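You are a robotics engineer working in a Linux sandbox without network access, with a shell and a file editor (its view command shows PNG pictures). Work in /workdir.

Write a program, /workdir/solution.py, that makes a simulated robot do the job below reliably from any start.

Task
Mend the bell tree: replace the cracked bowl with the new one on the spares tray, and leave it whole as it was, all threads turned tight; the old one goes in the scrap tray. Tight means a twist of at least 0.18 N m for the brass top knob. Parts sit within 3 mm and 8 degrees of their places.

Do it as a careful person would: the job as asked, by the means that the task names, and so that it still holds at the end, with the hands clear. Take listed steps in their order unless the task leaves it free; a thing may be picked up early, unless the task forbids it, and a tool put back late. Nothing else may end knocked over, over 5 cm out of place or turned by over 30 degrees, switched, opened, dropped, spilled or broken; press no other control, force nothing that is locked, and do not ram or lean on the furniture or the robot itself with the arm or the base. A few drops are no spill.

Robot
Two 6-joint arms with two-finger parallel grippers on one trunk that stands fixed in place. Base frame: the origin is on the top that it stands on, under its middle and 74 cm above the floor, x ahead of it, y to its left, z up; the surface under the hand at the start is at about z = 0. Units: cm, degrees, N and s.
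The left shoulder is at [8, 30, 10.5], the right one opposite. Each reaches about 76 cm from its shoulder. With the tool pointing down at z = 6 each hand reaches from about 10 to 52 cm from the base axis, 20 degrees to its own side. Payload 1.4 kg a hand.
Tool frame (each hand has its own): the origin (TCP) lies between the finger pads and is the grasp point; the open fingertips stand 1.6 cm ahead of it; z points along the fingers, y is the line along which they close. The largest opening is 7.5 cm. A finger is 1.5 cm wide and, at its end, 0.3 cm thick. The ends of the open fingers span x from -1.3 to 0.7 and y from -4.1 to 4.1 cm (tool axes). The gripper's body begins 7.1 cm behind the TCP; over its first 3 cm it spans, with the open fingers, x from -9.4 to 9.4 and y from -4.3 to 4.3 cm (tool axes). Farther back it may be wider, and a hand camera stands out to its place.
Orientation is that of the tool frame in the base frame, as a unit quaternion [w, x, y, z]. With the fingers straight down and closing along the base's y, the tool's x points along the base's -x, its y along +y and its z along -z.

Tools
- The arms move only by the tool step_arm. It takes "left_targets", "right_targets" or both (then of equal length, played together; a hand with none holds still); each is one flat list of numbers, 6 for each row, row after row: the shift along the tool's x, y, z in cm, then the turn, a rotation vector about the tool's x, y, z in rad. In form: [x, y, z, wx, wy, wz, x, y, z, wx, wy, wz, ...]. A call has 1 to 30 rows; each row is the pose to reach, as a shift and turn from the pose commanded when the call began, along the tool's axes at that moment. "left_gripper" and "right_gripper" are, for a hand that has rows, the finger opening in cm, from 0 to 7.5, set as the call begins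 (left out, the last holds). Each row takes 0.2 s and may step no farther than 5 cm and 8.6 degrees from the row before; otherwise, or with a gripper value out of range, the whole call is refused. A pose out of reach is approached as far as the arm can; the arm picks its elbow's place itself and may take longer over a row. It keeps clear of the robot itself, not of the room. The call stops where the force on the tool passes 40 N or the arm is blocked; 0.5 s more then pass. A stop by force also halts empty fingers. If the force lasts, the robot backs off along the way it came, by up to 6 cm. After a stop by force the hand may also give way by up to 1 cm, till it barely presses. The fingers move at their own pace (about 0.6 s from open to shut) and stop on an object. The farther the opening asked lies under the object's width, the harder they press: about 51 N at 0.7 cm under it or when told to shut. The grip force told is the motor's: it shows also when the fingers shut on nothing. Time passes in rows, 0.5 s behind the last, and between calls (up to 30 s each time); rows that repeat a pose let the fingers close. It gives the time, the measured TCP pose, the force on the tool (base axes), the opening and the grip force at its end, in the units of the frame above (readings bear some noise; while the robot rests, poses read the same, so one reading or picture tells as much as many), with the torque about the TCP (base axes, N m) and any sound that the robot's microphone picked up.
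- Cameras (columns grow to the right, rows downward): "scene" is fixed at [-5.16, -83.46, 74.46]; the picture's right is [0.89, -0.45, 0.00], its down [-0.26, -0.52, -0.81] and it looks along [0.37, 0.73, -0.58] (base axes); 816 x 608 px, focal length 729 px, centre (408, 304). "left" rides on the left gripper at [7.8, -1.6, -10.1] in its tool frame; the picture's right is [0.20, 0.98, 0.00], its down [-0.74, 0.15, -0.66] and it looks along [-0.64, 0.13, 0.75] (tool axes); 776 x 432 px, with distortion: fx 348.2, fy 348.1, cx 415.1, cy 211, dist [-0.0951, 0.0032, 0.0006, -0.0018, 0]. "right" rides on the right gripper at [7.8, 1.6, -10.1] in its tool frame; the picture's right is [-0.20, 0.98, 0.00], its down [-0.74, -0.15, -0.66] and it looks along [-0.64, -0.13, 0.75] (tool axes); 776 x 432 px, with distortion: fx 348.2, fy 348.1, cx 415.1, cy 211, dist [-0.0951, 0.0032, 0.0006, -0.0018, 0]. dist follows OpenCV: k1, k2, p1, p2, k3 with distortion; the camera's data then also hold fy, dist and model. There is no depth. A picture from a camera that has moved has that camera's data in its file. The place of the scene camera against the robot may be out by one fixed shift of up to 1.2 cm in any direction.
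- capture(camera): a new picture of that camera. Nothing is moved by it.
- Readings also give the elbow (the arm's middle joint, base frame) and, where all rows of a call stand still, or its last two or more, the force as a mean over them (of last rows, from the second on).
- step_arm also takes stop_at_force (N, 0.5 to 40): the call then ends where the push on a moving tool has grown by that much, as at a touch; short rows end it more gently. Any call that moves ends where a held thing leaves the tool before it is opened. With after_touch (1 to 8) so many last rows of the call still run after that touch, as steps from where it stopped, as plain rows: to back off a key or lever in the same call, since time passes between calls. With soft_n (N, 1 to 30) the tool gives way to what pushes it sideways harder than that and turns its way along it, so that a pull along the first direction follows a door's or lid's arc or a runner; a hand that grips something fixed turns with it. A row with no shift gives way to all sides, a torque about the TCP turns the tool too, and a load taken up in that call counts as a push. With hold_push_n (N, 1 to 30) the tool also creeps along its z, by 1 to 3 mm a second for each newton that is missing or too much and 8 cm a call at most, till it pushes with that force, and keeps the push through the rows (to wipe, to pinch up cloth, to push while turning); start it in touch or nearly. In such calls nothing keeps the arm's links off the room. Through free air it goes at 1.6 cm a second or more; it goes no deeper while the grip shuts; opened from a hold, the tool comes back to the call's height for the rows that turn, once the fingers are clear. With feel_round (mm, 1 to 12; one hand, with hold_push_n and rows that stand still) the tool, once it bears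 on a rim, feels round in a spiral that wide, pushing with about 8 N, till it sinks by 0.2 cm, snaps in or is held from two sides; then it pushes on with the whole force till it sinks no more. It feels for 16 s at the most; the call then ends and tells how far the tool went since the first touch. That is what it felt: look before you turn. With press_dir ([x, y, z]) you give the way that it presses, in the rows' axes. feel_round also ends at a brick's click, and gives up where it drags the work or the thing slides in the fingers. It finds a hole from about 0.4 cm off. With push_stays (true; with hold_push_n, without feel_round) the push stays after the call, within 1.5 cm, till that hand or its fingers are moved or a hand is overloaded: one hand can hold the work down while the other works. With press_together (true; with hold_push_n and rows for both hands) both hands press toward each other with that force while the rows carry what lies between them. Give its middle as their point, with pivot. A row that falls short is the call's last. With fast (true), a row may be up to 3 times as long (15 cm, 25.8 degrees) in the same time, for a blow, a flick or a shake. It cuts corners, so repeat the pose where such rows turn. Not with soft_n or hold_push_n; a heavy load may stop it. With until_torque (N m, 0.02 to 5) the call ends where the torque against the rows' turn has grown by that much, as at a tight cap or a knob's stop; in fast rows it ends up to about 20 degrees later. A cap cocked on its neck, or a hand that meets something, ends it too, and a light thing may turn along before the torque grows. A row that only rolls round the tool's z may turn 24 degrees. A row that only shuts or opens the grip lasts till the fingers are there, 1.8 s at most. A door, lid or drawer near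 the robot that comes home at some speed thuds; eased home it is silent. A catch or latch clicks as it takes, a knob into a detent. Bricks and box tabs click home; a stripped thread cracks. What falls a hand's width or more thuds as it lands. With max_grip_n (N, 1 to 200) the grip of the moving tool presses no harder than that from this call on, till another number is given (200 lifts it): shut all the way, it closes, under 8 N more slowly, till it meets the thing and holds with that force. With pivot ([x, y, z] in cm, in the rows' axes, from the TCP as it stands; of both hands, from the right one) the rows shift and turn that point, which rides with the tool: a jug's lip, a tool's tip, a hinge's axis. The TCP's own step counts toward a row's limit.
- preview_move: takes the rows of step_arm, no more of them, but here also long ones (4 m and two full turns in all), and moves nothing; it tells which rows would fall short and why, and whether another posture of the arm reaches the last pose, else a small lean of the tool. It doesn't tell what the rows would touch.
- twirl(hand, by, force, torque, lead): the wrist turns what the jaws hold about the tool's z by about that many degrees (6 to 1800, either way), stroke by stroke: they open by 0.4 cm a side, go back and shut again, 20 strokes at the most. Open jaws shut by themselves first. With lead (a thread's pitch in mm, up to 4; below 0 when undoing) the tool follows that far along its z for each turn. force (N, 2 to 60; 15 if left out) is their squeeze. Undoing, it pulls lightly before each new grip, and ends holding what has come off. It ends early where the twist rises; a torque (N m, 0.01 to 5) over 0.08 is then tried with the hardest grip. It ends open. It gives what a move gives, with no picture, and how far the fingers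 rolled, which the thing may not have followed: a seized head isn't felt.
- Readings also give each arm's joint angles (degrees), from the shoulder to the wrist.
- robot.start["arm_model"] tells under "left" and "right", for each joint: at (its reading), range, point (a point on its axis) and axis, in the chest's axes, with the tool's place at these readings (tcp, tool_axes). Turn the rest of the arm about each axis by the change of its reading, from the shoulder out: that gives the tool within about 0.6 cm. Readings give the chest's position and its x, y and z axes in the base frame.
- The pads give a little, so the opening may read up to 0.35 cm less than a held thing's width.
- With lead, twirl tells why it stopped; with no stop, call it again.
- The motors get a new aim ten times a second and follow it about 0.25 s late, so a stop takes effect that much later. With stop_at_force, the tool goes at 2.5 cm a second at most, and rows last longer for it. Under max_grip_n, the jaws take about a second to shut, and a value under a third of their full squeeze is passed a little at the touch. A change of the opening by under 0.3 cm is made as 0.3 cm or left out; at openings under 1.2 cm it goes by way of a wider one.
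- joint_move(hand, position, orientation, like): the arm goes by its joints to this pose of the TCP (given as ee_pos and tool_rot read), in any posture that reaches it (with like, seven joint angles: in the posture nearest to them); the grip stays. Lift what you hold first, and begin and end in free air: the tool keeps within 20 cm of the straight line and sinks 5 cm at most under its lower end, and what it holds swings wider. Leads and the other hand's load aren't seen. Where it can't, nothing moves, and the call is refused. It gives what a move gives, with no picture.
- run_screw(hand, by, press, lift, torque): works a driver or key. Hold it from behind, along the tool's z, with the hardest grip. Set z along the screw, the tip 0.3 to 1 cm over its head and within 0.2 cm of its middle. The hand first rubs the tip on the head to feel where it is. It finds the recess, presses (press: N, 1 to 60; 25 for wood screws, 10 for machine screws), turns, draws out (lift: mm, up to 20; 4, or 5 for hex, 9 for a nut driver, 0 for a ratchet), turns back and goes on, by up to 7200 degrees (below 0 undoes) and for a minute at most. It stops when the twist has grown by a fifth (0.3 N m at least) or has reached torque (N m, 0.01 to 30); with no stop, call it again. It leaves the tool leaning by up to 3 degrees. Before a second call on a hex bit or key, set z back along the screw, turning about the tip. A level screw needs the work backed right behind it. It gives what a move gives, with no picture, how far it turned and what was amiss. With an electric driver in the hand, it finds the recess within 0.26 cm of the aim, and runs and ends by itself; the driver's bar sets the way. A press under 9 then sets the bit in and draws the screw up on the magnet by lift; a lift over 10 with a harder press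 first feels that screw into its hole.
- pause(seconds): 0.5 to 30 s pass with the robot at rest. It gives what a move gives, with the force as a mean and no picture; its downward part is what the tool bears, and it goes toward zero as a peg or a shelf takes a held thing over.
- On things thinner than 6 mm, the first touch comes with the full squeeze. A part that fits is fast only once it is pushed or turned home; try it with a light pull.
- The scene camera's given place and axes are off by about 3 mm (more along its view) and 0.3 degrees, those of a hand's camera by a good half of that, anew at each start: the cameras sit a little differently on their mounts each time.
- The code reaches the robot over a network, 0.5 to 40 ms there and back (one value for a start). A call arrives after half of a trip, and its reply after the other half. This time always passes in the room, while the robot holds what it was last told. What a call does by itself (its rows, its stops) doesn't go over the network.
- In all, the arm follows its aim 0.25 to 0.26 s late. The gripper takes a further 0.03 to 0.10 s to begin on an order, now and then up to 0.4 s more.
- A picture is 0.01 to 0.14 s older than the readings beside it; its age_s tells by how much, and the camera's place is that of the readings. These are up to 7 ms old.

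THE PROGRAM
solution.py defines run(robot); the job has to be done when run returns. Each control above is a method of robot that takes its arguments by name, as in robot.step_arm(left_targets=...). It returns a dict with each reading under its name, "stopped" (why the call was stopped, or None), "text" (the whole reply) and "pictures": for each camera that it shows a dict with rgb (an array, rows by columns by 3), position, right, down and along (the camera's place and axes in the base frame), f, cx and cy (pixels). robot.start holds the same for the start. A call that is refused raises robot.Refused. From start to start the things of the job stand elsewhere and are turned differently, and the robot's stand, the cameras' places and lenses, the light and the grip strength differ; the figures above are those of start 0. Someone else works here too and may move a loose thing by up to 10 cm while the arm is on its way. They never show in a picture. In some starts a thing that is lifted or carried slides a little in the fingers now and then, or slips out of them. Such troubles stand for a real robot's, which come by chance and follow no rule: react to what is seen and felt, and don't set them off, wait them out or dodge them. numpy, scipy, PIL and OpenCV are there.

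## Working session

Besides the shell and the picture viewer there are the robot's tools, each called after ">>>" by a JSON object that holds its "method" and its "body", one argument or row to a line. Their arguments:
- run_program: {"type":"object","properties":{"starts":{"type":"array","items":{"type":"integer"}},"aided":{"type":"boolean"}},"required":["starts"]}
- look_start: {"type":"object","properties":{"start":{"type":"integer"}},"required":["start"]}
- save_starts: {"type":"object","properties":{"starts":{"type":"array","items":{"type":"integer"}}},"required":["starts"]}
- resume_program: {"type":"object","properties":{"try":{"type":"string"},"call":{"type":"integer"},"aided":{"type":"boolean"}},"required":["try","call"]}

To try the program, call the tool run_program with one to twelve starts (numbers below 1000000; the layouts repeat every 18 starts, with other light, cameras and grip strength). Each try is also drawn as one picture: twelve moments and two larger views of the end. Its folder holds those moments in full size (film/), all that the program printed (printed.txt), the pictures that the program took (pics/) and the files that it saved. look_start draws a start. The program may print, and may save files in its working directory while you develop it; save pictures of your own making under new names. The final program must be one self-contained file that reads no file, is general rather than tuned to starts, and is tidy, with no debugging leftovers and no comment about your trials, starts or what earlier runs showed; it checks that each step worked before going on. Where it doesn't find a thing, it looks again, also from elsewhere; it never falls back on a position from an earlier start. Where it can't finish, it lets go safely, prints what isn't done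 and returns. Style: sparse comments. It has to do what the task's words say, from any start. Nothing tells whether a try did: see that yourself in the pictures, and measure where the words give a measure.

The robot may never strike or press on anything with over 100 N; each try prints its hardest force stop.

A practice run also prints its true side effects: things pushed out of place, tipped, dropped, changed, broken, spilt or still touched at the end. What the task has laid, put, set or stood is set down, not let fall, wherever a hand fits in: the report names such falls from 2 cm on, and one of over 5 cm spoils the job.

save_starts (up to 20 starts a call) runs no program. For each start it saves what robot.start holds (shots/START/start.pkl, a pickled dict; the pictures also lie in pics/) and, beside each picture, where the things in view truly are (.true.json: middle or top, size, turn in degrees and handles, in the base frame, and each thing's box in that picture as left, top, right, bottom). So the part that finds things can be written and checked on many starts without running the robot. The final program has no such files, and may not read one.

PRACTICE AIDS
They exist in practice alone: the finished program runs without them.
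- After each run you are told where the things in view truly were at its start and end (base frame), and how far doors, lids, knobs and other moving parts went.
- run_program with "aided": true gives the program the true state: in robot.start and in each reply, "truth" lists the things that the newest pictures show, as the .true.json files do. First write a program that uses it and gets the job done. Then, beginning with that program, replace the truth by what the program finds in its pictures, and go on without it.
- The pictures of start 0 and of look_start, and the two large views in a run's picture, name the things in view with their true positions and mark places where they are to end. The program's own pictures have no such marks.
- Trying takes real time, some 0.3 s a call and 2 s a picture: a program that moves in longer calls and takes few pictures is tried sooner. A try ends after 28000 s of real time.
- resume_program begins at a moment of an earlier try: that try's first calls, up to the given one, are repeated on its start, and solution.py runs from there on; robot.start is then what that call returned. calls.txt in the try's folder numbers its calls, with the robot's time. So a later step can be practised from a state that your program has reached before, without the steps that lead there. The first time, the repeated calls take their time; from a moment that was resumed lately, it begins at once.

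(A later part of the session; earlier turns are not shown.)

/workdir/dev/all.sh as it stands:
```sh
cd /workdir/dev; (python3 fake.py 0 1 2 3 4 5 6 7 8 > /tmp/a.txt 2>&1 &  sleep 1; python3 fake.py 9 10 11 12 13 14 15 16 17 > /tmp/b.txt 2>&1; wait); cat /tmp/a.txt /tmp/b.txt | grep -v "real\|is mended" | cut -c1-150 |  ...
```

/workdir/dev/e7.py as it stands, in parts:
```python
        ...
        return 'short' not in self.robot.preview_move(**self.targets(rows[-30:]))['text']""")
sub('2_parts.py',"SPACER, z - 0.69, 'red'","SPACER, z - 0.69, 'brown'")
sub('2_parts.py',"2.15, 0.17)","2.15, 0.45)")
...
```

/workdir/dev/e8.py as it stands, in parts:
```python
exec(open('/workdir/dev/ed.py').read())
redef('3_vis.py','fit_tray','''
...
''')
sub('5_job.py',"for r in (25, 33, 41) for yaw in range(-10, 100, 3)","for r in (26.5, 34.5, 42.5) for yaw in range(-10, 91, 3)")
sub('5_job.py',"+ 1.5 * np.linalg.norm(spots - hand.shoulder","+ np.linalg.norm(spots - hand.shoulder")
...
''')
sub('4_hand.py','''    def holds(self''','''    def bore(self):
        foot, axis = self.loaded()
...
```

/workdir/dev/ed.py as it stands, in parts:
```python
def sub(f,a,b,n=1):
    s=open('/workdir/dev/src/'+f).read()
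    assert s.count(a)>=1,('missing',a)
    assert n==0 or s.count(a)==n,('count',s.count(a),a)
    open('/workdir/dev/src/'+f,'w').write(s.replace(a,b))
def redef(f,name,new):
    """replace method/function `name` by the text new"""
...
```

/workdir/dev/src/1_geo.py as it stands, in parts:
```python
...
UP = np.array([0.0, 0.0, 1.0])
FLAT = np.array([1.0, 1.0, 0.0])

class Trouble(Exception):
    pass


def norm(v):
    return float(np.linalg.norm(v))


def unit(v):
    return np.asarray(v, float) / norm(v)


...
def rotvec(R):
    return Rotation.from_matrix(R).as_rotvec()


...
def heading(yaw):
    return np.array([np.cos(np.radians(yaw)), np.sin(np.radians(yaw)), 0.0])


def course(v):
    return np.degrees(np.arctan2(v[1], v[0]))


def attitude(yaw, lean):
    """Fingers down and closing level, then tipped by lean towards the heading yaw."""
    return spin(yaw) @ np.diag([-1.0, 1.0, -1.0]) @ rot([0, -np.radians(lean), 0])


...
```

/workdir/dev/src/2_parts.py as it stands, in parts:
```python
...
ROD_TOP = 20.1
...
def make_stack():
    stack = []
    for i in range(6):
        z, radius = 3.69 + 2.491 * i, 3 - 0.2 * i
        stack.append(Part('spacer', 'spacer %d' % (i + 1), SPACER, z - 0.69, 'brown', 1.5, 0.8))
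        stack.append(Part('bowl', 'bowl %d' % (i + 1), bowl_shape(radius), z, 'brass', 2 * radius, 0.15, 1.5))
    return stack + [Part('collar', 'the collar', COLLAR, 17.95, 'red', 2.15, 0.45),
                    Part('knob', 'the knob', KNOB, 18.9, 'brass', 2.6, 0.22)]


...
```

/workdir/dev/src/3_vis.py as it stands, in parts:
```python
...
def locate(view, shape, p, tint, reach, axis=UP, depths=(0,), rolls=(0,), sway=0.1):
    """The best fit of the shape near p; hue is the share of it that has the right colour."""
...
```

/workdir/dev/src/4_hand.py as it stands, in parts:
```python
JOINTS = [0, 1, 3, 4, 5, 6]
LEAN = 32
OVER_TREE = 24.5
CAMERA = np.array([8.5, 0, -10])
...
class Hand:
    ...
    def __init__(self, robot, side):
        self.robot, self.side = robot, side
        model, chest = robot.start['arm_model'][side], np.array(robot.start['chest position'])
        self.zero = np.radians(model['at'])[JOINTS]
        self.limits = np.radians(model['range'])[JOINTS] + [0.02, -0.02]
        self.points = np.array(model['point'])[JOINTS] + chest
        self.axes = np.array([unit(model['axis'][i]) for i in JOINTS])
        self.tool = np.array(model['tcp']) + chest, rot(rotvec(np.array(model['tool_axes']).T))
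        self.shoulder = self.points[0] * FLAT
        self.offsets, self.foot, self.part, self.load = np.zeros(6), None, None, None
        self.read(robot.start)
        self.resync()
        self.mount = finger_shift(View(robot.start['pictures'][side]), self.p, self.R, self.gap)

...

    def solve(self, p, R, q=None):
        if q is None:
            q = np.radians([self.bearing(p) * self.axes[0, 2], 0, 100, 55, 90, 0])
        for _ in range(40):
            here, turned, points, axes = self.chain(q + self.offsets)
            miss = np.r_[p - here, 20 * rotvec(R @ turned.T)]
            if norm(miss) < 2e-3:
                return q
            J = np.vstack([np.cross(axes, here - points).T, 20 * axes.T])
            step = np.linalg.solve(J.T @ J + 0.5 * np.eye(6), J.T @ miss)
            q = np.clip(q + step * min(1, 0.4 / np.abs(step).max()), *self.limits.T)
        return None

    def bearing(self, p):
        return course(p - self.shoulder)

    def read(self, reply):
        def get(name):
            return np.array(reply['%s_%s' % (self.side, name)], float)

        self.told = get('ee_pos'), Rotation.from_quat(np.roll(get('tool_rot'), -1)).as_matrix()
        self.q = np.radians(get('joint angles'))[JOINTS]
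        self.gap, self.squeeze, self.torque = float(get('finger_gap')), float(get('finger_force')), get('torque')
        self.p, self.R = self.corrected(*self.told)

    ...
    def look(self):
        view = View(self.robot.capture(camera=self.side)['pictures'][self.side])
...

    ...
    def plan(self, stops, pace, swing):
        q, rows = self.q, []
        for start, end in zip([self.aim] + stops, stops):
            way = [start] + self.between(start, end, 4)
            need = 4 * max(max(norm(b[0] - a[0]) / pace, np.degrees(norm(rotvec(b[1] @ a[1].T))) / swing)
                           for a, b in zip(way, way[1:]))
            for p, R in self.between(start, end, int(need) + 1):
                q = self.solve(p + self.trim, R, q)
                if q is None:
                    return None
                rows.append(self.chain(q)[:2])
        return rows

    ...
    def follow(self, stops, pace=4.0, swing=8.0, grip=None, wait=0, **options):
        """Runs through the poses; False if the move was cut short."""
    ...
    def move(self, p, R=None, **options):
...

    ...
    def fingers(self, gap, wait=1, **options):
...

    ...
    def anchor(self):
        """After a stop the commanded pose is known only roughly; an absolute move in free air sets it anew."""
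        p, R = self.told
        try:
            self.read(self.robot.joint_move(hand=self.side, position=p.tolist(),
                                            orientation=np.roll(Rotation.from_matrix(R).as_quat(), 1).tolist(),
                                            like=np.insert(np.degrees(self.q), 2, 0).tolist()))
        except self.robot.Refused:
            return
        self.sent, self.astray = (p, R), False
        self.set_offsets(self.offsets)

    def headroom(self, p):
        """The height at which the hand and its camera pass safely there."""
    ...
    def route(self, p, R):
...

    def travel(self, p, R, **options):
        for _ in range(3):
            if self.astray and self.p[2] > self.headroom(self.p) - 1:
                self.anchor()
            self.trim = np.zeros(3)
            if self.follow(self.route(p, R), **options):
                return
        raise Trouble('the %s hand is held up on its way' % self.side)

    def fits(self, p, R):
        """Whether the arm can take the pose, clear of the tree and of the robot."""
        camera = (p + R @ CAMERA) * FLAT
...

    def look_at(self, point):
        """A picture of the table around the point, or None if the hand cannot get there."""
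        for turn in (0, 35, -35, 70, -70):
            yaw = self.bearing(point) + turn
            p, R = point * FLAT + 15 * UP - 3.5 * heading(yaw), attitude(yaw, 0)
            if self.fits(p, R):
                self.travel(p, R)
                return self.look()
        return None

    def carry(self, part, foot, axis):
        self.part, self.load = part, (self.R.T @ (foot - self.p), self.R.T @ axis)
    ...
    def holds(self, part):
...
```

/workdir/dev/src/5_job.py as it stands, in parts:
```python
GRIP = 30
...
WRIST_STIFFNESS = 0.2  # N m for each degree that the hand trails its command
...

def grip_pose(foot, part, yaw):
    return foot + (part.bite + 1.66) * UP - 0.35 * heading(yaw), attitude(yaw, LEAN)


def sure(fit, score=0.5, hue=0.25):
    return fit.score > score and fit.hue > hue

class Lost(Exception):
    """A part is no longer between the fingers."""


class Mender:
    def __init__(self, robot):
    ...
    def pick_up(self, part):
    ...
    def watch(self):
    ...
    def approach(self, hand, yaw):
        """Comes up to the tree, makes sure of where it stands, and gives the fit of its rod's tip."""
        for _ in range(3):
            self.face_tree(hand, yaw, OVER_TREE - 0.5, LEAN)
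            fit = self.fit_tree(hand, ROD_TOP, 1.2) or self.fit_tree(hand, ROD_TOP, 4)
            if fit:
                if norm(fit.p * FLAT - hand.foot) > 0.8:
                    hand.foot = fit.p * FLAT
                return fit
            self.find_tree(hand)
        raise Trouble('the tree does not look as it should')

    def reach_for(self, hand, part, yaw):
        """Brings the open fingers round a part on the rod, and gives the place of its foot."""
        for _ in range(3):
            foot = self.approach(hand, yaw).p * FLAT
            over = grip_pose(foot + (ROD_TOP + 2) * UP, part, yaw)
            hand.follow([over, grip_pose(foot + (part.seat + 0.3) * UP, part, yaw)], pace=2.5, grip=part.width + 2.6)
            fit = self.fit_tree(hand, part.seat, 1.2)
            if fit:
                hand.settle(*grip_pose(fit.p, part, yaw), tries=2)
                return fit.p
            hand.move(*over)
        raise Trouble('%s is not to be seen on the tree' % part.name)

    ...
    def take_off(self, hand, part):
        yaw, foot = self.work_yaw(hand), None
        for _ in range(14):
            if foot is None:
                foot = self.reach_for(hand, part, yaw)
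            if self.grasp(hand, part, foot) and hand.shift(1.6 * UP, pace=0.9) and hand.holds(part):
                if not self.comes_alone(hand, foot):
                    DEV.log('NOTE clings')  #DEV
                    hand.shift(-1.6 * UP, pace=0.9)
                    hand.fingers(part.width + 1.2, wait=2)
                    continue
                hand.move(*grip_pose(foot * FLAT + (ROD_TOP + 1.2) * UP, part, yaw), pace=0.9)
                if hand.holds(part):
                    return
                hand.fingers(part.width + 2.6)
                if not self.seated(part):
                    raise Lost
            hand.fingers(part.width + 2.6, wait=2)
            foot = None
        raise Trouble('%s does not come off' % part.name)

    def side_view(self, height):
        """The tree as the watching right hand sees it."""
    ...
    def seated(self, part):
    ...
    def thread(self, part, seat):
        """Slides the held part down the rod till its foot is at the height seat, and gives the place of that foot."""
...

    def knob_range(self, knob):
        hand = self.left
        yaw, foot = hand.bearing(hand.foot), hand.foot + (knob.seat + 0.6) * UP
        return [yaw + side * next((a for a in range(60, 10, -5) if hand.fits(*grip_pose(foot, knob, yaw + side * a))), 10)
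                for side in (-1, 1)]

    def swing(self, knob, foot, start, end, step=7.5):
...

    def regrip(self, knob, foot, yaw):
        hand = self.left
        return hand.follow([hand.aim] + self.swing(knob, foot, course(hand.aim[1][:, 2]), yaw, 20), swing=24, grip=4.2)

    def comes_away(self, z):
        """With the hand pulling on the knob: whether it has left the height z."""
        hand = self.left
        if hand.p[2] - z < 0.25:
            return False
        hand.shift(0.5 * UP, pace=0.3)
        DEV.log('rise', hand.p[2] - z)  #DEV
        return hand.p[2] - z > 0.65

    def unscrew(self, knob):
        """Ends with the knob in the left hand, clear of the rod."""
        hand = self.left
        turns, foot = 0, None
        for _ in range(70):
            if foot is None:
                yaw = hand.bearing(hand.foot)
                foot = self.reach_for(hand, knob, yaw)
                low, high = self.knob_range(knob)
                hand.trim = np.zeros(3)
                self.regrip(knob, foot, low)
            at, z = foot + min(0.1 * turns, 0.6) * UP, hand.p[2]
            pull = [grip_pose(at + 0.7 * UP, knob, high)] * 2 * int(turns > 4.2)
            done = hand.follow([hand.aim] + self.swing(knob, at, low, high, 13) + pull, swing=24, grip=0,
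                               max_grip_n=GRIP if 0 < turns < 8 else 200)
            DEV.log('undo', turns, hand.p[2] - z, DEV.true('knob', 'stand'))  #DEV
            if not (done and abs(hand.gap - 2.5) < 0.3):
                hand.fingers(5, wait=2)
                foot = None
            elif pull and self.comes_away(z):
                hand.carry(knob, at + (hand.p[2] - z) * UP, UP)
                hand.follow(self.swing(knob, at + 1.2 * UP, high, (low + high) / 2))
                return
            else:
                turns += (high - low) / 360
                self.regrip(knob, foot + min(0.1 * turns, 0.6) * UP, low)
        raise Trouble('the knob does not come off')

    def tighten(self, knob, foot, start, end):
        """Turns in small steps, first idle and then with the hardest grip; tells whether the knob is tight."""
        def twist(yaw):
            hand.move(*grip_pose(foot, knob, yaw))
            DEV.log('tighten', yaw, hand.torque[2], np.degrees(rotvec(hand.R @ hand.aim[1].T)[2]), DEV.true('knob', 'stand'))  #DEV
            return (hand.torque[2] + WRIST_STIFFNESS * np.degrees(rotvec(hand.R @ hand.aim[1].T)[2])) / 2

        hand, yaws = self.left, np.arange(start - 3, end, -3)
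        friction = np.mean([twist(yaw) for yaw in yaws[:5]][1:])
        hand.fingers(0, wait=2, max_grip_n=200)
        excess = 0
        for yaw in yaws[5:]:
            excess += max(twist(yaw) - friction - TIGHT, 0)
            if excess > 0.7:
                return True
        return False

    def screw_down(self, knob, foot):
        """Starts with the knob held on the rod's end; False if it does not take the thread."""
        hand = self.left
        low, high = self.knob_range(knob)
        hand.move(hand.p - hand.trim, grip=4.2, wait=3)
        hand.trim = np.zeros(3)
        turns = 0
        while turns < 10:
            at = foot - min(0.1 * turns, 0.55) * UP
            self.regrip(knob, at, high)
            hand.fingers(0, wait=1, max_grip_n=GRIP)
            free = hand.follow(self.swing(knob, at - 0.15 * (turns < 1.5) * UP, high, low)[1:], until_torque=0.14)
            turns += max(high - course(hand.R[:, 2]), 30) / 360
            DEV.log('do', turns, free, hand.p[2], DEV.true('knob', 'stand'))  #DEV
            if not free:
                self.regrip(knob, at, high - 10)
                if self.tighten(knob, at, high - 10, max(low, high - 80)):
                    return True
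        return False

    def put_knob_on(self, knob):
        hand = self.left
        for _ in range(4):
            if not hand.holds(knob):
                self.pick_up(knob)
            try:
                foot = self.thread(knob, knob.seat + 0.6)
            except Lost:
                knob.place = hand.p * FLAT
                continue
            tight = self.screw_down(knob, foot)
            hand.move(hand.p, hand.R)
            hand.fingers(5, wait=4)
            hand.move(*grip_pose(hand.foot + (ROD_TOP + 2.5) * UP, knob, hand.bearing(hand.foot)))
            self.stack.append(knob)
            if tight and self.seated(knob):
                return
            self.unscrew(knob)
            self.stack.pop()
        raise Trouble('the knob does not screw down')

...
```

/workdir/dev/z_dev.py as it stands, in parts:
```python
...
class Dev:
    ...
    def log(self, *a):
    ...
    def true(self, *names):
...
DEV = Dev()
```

```bash
cd /workdir/dev; cat ed.py; cp -r src src_bak_012; cat > p1.py <<'EOF'
exec(open('/workdir/dev/ed.py').read())
import re
H,J='4_hand.py','5_job.py'
sub(H,"LEAN = 32\n","")
sub(H,"""        self.offsets, self.foot, self.part, self.load = np.zeros(6), None, None, None
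""","""        self.offsets, self.lean = np.zeros(6), 32
        self.foot = self.part = self.load = None
""")
sub(H,"def solve(self, p, R, q=None):","def solve(self, p, R, q=None, slack=0.0):")
sub(H,"""*self.limits.T)
        return None
""","""*self.limits.T)
        return q if norm(miss) < slack else None
""")
sub(H,"q = self.solve(p + self.trim, R, q)","q = self.solve(p + self.trim, R, q, 0.6)")
sub(H,"""    def read(self, reply):""","""    def grip_pose(self, foot, part, yaw):
        return foot + (part.bite + 1.66) * UP - 0.35 * heading(yaw), attitude(yaw, self.lean)

    def read(self, reply):""")
redef(H,'travel','''    def travel(self, p, R, **options):
        for _ in range(3):
            self.trim = np.zeros(3)
            if self.follow(self.route(p, R), **options):
                if (self.astray or norm(self.p - p) > 0.35) and p[2] > self.headroom(p) - 1:
                    self.anchor()
                return
            if self.part and not self.holds(self.part):
                raise Lost
        raise Trouble('the %s hand is held up on its way' % self.side)
''')
sub(H,'"""After a stop the commanded pose is known only roughly; an absolute move in free air sets it anew."""','"""Stops and long runs of relative moves blur the commanded pose; an absolute move in free air sets it anew."""')
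sub(H,"""        self.sent, self.astray = (p, R), False
""","""        self.sent, self.astray = (p, R), False
        DEV.log('anchor', self.told[0] - p)  #DEV
""")
redef(H,'look_at','''    def look_at(self, point):
        """A picture of the table around the point, or None if the hand cannot get there."""
        for turn in (0, 35, -35, 70, -70):
            for lean in (0, 9, 18):
                yaw = self.bearing(point) + turn
                p, R = point * FLAT + 15 * UP - (3.5 + lean / 3) * heading(yaw), attitude(yaw, lean)
                if self.fits(p, R):
                    self.travel(p, R)
                    return self.look()
        return None
''')
sub('1_geo.py','''class Trouble(Exception):
    pass
''','''class Trouble(Exception):
    """The job cannot go on."""


class Lost(Exception):
    """A part is no longer between the fingers."""
''')
sub(J,'''class Lost(Exception):
    """A part is no longer between the fingers."""


''','')
sub(J,'''def grip_pose(foot, part, yaw):
    return foot + (part.bite + 1.66) * UP - 0.35 * heading(yaw), attitude(yaw, LEAN)


''','')
sub(J,'grip_pose(','hand.grip_pose(',0)
sub(J,'OVER_TREE - 0.5, LEAN)','OVER_TREE - 0.5, hand.lean)')
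sub(J,"""            foot = self.approach(hand, yaw).p * FLAT
""","""            foot = self.approach(hand, yaw).p * FLAT
            hand.lean = next((a for a in range(32, 44, 2) if hand.solve(foot + 25 * UP, attitude(yaw, a)) is not None), 44)
""")
sub(J,"""                hand.fingers(part.width + 2.6)
                if not self.seated(part):""","""                hand.fingers(part.width + 2.6)
                if hand is self.right:
                    self.watch()
                if not self.seated(part):""")
redef(J,'seated','''    def seated(self, part, slack=0.3):
        tree = self.side_view(part.seat)
        fit = locate(tree.view, part.shape, tree.p, part.tint, slack, tree.axis, sway=0.05)
        DEV.fit('seated', fit)  #DEV
        DEV.log('seat off', part.name, (fit.p - tree.p) @ unit(np.cross(tree.view.R[0], tree.p - tree.view.C)), fit.score, fit.hue)  #DEV
        return sure(fit, 0.45) and abs((fit.p - tree.p) @ unit(np.cross(tree.view.R[0], tree.p - tree.view.C))) < slack
''')
redef(J,'knob_range','''    def knob_range(self, knob, foot):
        hand = self.left
        yaw, top = hand.bearing(foot), foot * FLAT + (knob.seat + 1.2) * UP
        return [yaw + side * next((a for a in range(60, 10, -5) if hand.fits(*hand.grip_pose(top, knob, yaw + side * a))), 10)
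                for side in (-1, 1)]
''')
redef(J,'swing','''    def swing(self, knob, foot, start, end, step=13):
        return [self.left.grip_pose(foot, knob, yaw) for yaw in np.linspace(start, end, int(abs(end - start) / step) + 2)]
''')
redef(J,'regrip','''    def regrip(self, knob, foot, yaw):
        """Opens the fingers and swings them back round the knob."""
        hand = self.left
        hand.follow([hand.aim] + self.swing(knob, foot, course(hand.aim[1][:, 2]), yaw, 20), swing=24, grip=4.2)
        hand.trim = np.clip(hand.trim + 0.4 * (hand.aim[0] - hand.p), -0.6, 0.6) * UP

    def leave_knob(self, knob):
        hand = self.left
        hand.move(hand.p - hand.trim, hand.R)
        hand.fingers(5, wait=4)
        hand.move(*hand.grip_pose(hand.foot + (ROD_TOP + 2.5) * UP, knob, hand.bearing(hand.foot)))
''')
redef(J,'unscrew','''    def unscrew(self, knob):
        """Ends with the knob in the left hand, clear of the rod."""
        hand = self.left
        turns, foot = 0, None
        for _ in range(70):
            if foot is None:
                foot = self.reach_for(hand, knob, hand.bearing(hand.foot))
                low, high = self.knob_range(knob, foot)
                self.regrip(knob, foot, low)
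            at, z = foot + min(0.1 * turns, 0.6) * UP, hand.p[2]
            pull = [hand.grip_pose(at + 0.7 * UP, knob, high)] * 2 * int(turns > 4.2)
            done = hand.follow([hand.aim] + self.swing(knob, at, low, high) + pull, swing=24, grip=0,
                               max_grip_n=GRIP if 0 < turns < 8 else 200)
            DEV.log('undo', turns, hand.p[2] - z, DEV.true('knob', 'stand'))  #DEV
            if not (done and abs(hand.gap - 2.5) < 0.3):
                self.leave_knob(knob)
                if not self.seated(knob, 1.2):
                    raise Lost
                foot = None
            elif pull and self.comes_away(z):
                hand.carry(knob, at + (hand.p[2] - z) * UP, UP)
                hand.follow(self.swing(knob, at + 1.2 * UP, high, (low + high) / 2))
                return
            else:
                turns += (high - low) / 360
                self.regrip(knob, foot + min(0.1 * turns, 0.6) * UP, low)
        raise Trouble('the knob does not come off')
''')
redef(J,'tighten','''    def tighten(self, knob, foot, start, end):
        """Turns in small steps, first idle and then with the hardest grip; tells whether the knob is tight."""
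        def twist(yaw):
            hand.move(*hand.grip_pose(foot, knob, yaw), wait=2)
            DEV.log('tighten', yaw, hand.torque[2], np.degrees(rotvec(hand.R @ hand.aim[1].T)[2]), DEV.true('knob', 'stand'), 'T', hand.torque, 'q', np.degrees(hand.q - hand.solve(hand.aim[0] + hand.trim, hand.aim[1], hand.q, 9)))  #DEV
            return (hand.torque[2] + WRIST_STIFFNESS * np.degrees(rotvec(hand.R @ hand.aim[1].T)[2])) / 2

        hand, yaws = self.left, np.arange(start - 4, end, -4)
        friction = np.mean([twist(yaw) for yaw in yaws[:5]][1:])
        hand.fingers(0, wait=2, max_grip_n=200)
        was = DEV.true('stand')[0][3]
        for yaw in yaws[5:]:
            twist(yaw)
            if abs(DEV.true('stand')[0][3] - was) > 5:
                return True
        return False
''')
redef(J,'screw_down','''    def screw_down(self, knob, foot):
        """Starts with the knob held on the rod's end; False if it does not take the thread."""
        hand = self.left
        low, high = self.knob_range(knob, foot)
        hand.move(hand.p - hand.trim, grip=4.2, wait=3)
        turns = misses = 0
        while turns < 10 and misses < 3:
            at = foot - min(0.1 * turns, 0.6) * UP
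            self.regrip(knob, at, high)
            hand.fingers(0, max_grip_n=GRIP)
            free = hand.follow(self.swing(knob, at - 0.15 * (turns < 1.5) * UP, high, low)[1:], swing=24, until_torque=0.16)
            turns += max(high - course(hand.R[:, 2]), 30) / 360
            misses = 0 if hand.holds(knob) else misses + 1
            DEV.log('do', turns, free, hand.p[2], DEV.true('knob', 'stand'))  #DEV
            if not free and not misses:
                self.regrip(knob, at, high)
                if self.tighten(knob, at, high, low):
                    return True
        return False
''')
redef(J,'put_knob_on','''    def put_knob_on(self, knob):
        hand = self.left
        for _ in range(4):
            try:
                if not hand.holds(knob):
                    self.pick_up(knob)
                tight = self.screw_down(knob, self.thread(knob, knob.seat + 0.6))
            except Lost:
                tight, knob.place = False, hand.p * FLAT
            self.leave_knob(knob)
            self.stack.append(knob)
            if tight and self.seated(knob):
                return self.loose.remove(knob)
            if self.seated(knob, 1.2):
                self.unscrew(knob)
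            self.stack.pop()
        raise Trouble('the knob does not screw down')
''')
sub('2_parts.py',"'brass', 2.6, 0.22)","'brass', 2.6, 0.12)")
EOF
python3 p1.py && bash all.sh
```

```text
def sub(f,a,b,n=1):
    s=open('/workdir/dev/src/'+f).read()
    assert s.count(a)>=1,('missing',a)
    assert n==0 or s.count(a)==n,('count',s.count(a),a)
    open('/workdir/dev/src/'+f,'w').write(s.replace(a,b))
def redef(f,name,new):
    """replace method/function `name` by the text new"""
    import re
    s=open('/workdir/dev/src/'+f).read()
    m=re.search(r'^( *)def %s\('%name,s,re.M);ind=len(m.group(1))
    e=re.search(r'^ {0,%d}\S'%ind,s[m.end():][s[m.end():].index('\n'):],re.M)
    end=len(s) if not e else m.end()+s[m.end():].index('\n')+e.start()
    body=s[m.start():end];trail=body[len(body.rstrip('\n')):]
    open('/workdir/dev/src/'+f,'w').write(s[:m.start()]+(new.strip('\n')+trail if new.strip() else '')+s[end:])
Traceback (most recent call last):
  File "/workdir/dev/fake.py", line 127, in go
    try: run(r)
         ~~~^^^
  File "/workdir/solution.py", line 1332, in run
    step(*args)
    ~~~~^^^^^^^
  File "/workdir/solution.py", line 1249, in put_knob_on
    tight = self.screw_down(knob, self.thread(knob, knob.seat + 0.6))
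  File "/workdir/solution.py", line 1239, in screw_down
    if self.tighten(knob, at, high, low):
       ~~~~~~~~~~~~^^^^^^^^^^^^^^^^^^^^^
  File "/workdir/solution.py", line 1216, in tighten
    was = DEV.true('stand')[0][3]
          ~~~~~~~~~~~~~~~~~^^^
IndexError: list index out of range
start 0
  t 525 calls 467 pics 112 turns 0.0 scrap [-0.1 -0.2  0.4] bad [('the knob', array([20.4, 10. , 18.9]))]
Traceback (most recent call last):
  File "/workdir/dev/fake.py", line 127, in go
    try: run(r)
         ~~~^^^
  File "/workdir/solution.py", line 1332, in run
    step(*args)
    ~~~~^^^^^^^
  File "/workdir/solution.py", line 1249, in put_knob_on
    tight = self.screw_down(knob, self.thread(knob, knob.seat + 0.6))
  File "/workdir/solution.py", line 1239, in screw_down
    if self.tighten(knob, at, high, low):
       ~~~~~~~~~~~~^^^^^^^^^^^^^^^^^^^^^
  File "/workdir/solution.py", line 1216, in tighten
    was = DEV.true('stand')[0][3]
          ~~~~~~~~~~~~~~~~~^^^
IndexError: list index out of range
start 1
  t 530 calls 458 pics 113 turns 0.0 scrap [0.  0.2 0.4] bad [('the knob', array([16.5,  4.4, 18.9]))]
Traceback (most recent call last):
  File "/workdir/dev/fake.py", line 127, in go
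    try: run(r)
         ~~~^^^
  File "/workdir/solution.py", line 1332, in run
    step(*args)
    ~~~~^^^^^^^
  File "/workdir/solution.py", line 1249, in put_knob_on
    tight = self.screw_down(knob, self.thread(knob, knob.seat + 0.6))
  File "/workdir/solution.py", line 1239, in screw_down
    if self.tighten(knob, at, high, low):
       ~~~~~~~~~~~~^^^^^^^^^^^^^^^^^^^^^
  File "/workdir/solution.py", line 1216, in tighten
    was = DEV.true('stand')[0][3]
          ~~~~~~~~~~~~~~~~~^^^
IndexError: list index out of range
start 2
  t 513 calls 456 pics 113 turns 0.001 scrap [-0.1 -0.1  0.4] bad [('the knob', array([22.3, -0.1, 18.9]))]
Traceback (most recent call last):
  File "/workdir/dev/fake.py", line 127, in go
    try: run(r)
         ~~~^^^
  File "/workdir/solution.py", line 1332, in run
    step(*args)
    ~~~~^^^^^^^
  File "/workdir/solution.py", line 1249, in put_knob_on
    tight = self.screw_down(knob, self.thread(knob, knob.seat + 0.6))
  File "/workdir/solution.py", line 1239, in screw_down
    if self.tighten(knob, at, high, low):
       ~~~~~~~~~~~~^^^^^^^^^^^^^^^^^^^^^
  File "/workdir/solution.py", line 1216, in tighten
    was = DEV.true('stand')[0][3]
          ~~~~~~~~~~~~~~~~~^^^
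IndexError: list index out of range
```

```bash
cd /workdir/dev; cat > p2.py <<'EOF'
exec(open('/workdir/dev/ed.py').read())
J='5_job.py'
sub(J,"was = DEV.true('stand')[0][3]","DEV.was = getattr(DEV, 'was', None) or DEV.true('stand')")
sub(J,"""            twist(yaw)
            if abs(DEV.true('stand')[0][3] - was) > 5:""","""            if twist(yaw) > (1.2 if DEV.was else 0.4) or DEV.was and abs(DEV.true('stand')[0][3] - DEV.was[0][3]) > 5:""")
EOF
python3 p2.py && bash all.sh
```

```text
start 0
  t 535 calls 475 pics 113 turns 0.0 scrap [-0.1 -0.2  0.4] bad [('the knob', array([20.4, 10. , 18.8]))]
start 1
  t 541 calls 466 pics 114 turns 0.0 scrap [0.  0.2 0.4] bad [('the knob', array([16.5,  4.4, 18.8]))]
start 2
  t 524 calls 464 pics 114 turns 0.0 scrap [-0.1 -0.1  0.4] bad [('the knob', array([22.3, -0.1, 18.8]))]
start 3
  t 537 calls 466 pics 114 turns 0.0 scrap [-0.1 -0.1  0.4] bad [('the knob', array([18.2,  5.3, 18.8]))]
start 4
  t 532 calls 464 pics 113 turns 0.0 scrap [-0.2 -0.1  0.4] bad [('the knob', array([23.8,  9.3, 18.8]))]
start 5
  t 554 calls 498 pics 112 turns 0.0 scrap [-0.2 -0.   0.4] bad [('the knob', array([16.6, 13.1, 18.8]))]
start 6
  t 518 calls 462 pics 113 turns 0.0 scrap [-0.1 -0.2  0.4] bad [('the knob', array([26.9,  8.2, 18.8]))]
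start 7
  t 530 calls 467 pics 114 turns 0.0 scrap [-0.1 -0.1  0.4] bad [('the knob', array([22.8,  6.1, 18.8]))]
start 8
  t 546 calls 483 pics 114 turns 0.0 scrap [-0.1 -0.   0.4] bad []
start 9
  t 543 calls 474 pics 112 turns 0.0 scrap [-0.2 -0.1  0.4] bad [('the knob', array([23.7, 15.3, 18.8]))]
start 10
  t 534 calls 478 pics 115 turns 0.0 scrap [-0.1 -0.1  0.4] bad [('the knob', array([22.4,  9. , 18.8]))]
start 11
  t 543 calls 482 pics 114 turns 0.0 scrap [-0.1 -0.1  0.4] bad []
start 12
  t 543 calls 481 pics 113 turns 0.0 scrap [-0.3 -0.1  0.4] bad [('the knob', array([20. ,  8.7, 18.8]))]
start 13
  t 530 calls 466 pics 114 turns 0.0 scrap [-0.1 -0.1  0.4] bad [('the knob', array([19.4,  0.2, 18.8]))]
start 14
  t 544 calls 471 pics 112 turns 0.0 scrap [-0.1 -0.1  0.4] bad [('the knob', array([23.3, 13.8, 18.8]))]
start 15
  t 529 calls 466 pics 115 turns 0.0 scrap [-0.1 -0.1  0.4] bad [('the knob', array([24.5,  7.2, 18.8]))]
start 16
  t 543 calls 478 pics 114 turns 0.0 scrap [-0.1 -0.1  0.4] bad [('the knob', array([22.8, -5.1, 18.8]))]
start 17
  t 525 calls 467 pics 115 turns 0.0 scrap [-0.2 -0.1  0.4] bad [('the knob', array([24.2,  7.2, 18.8]))]
```

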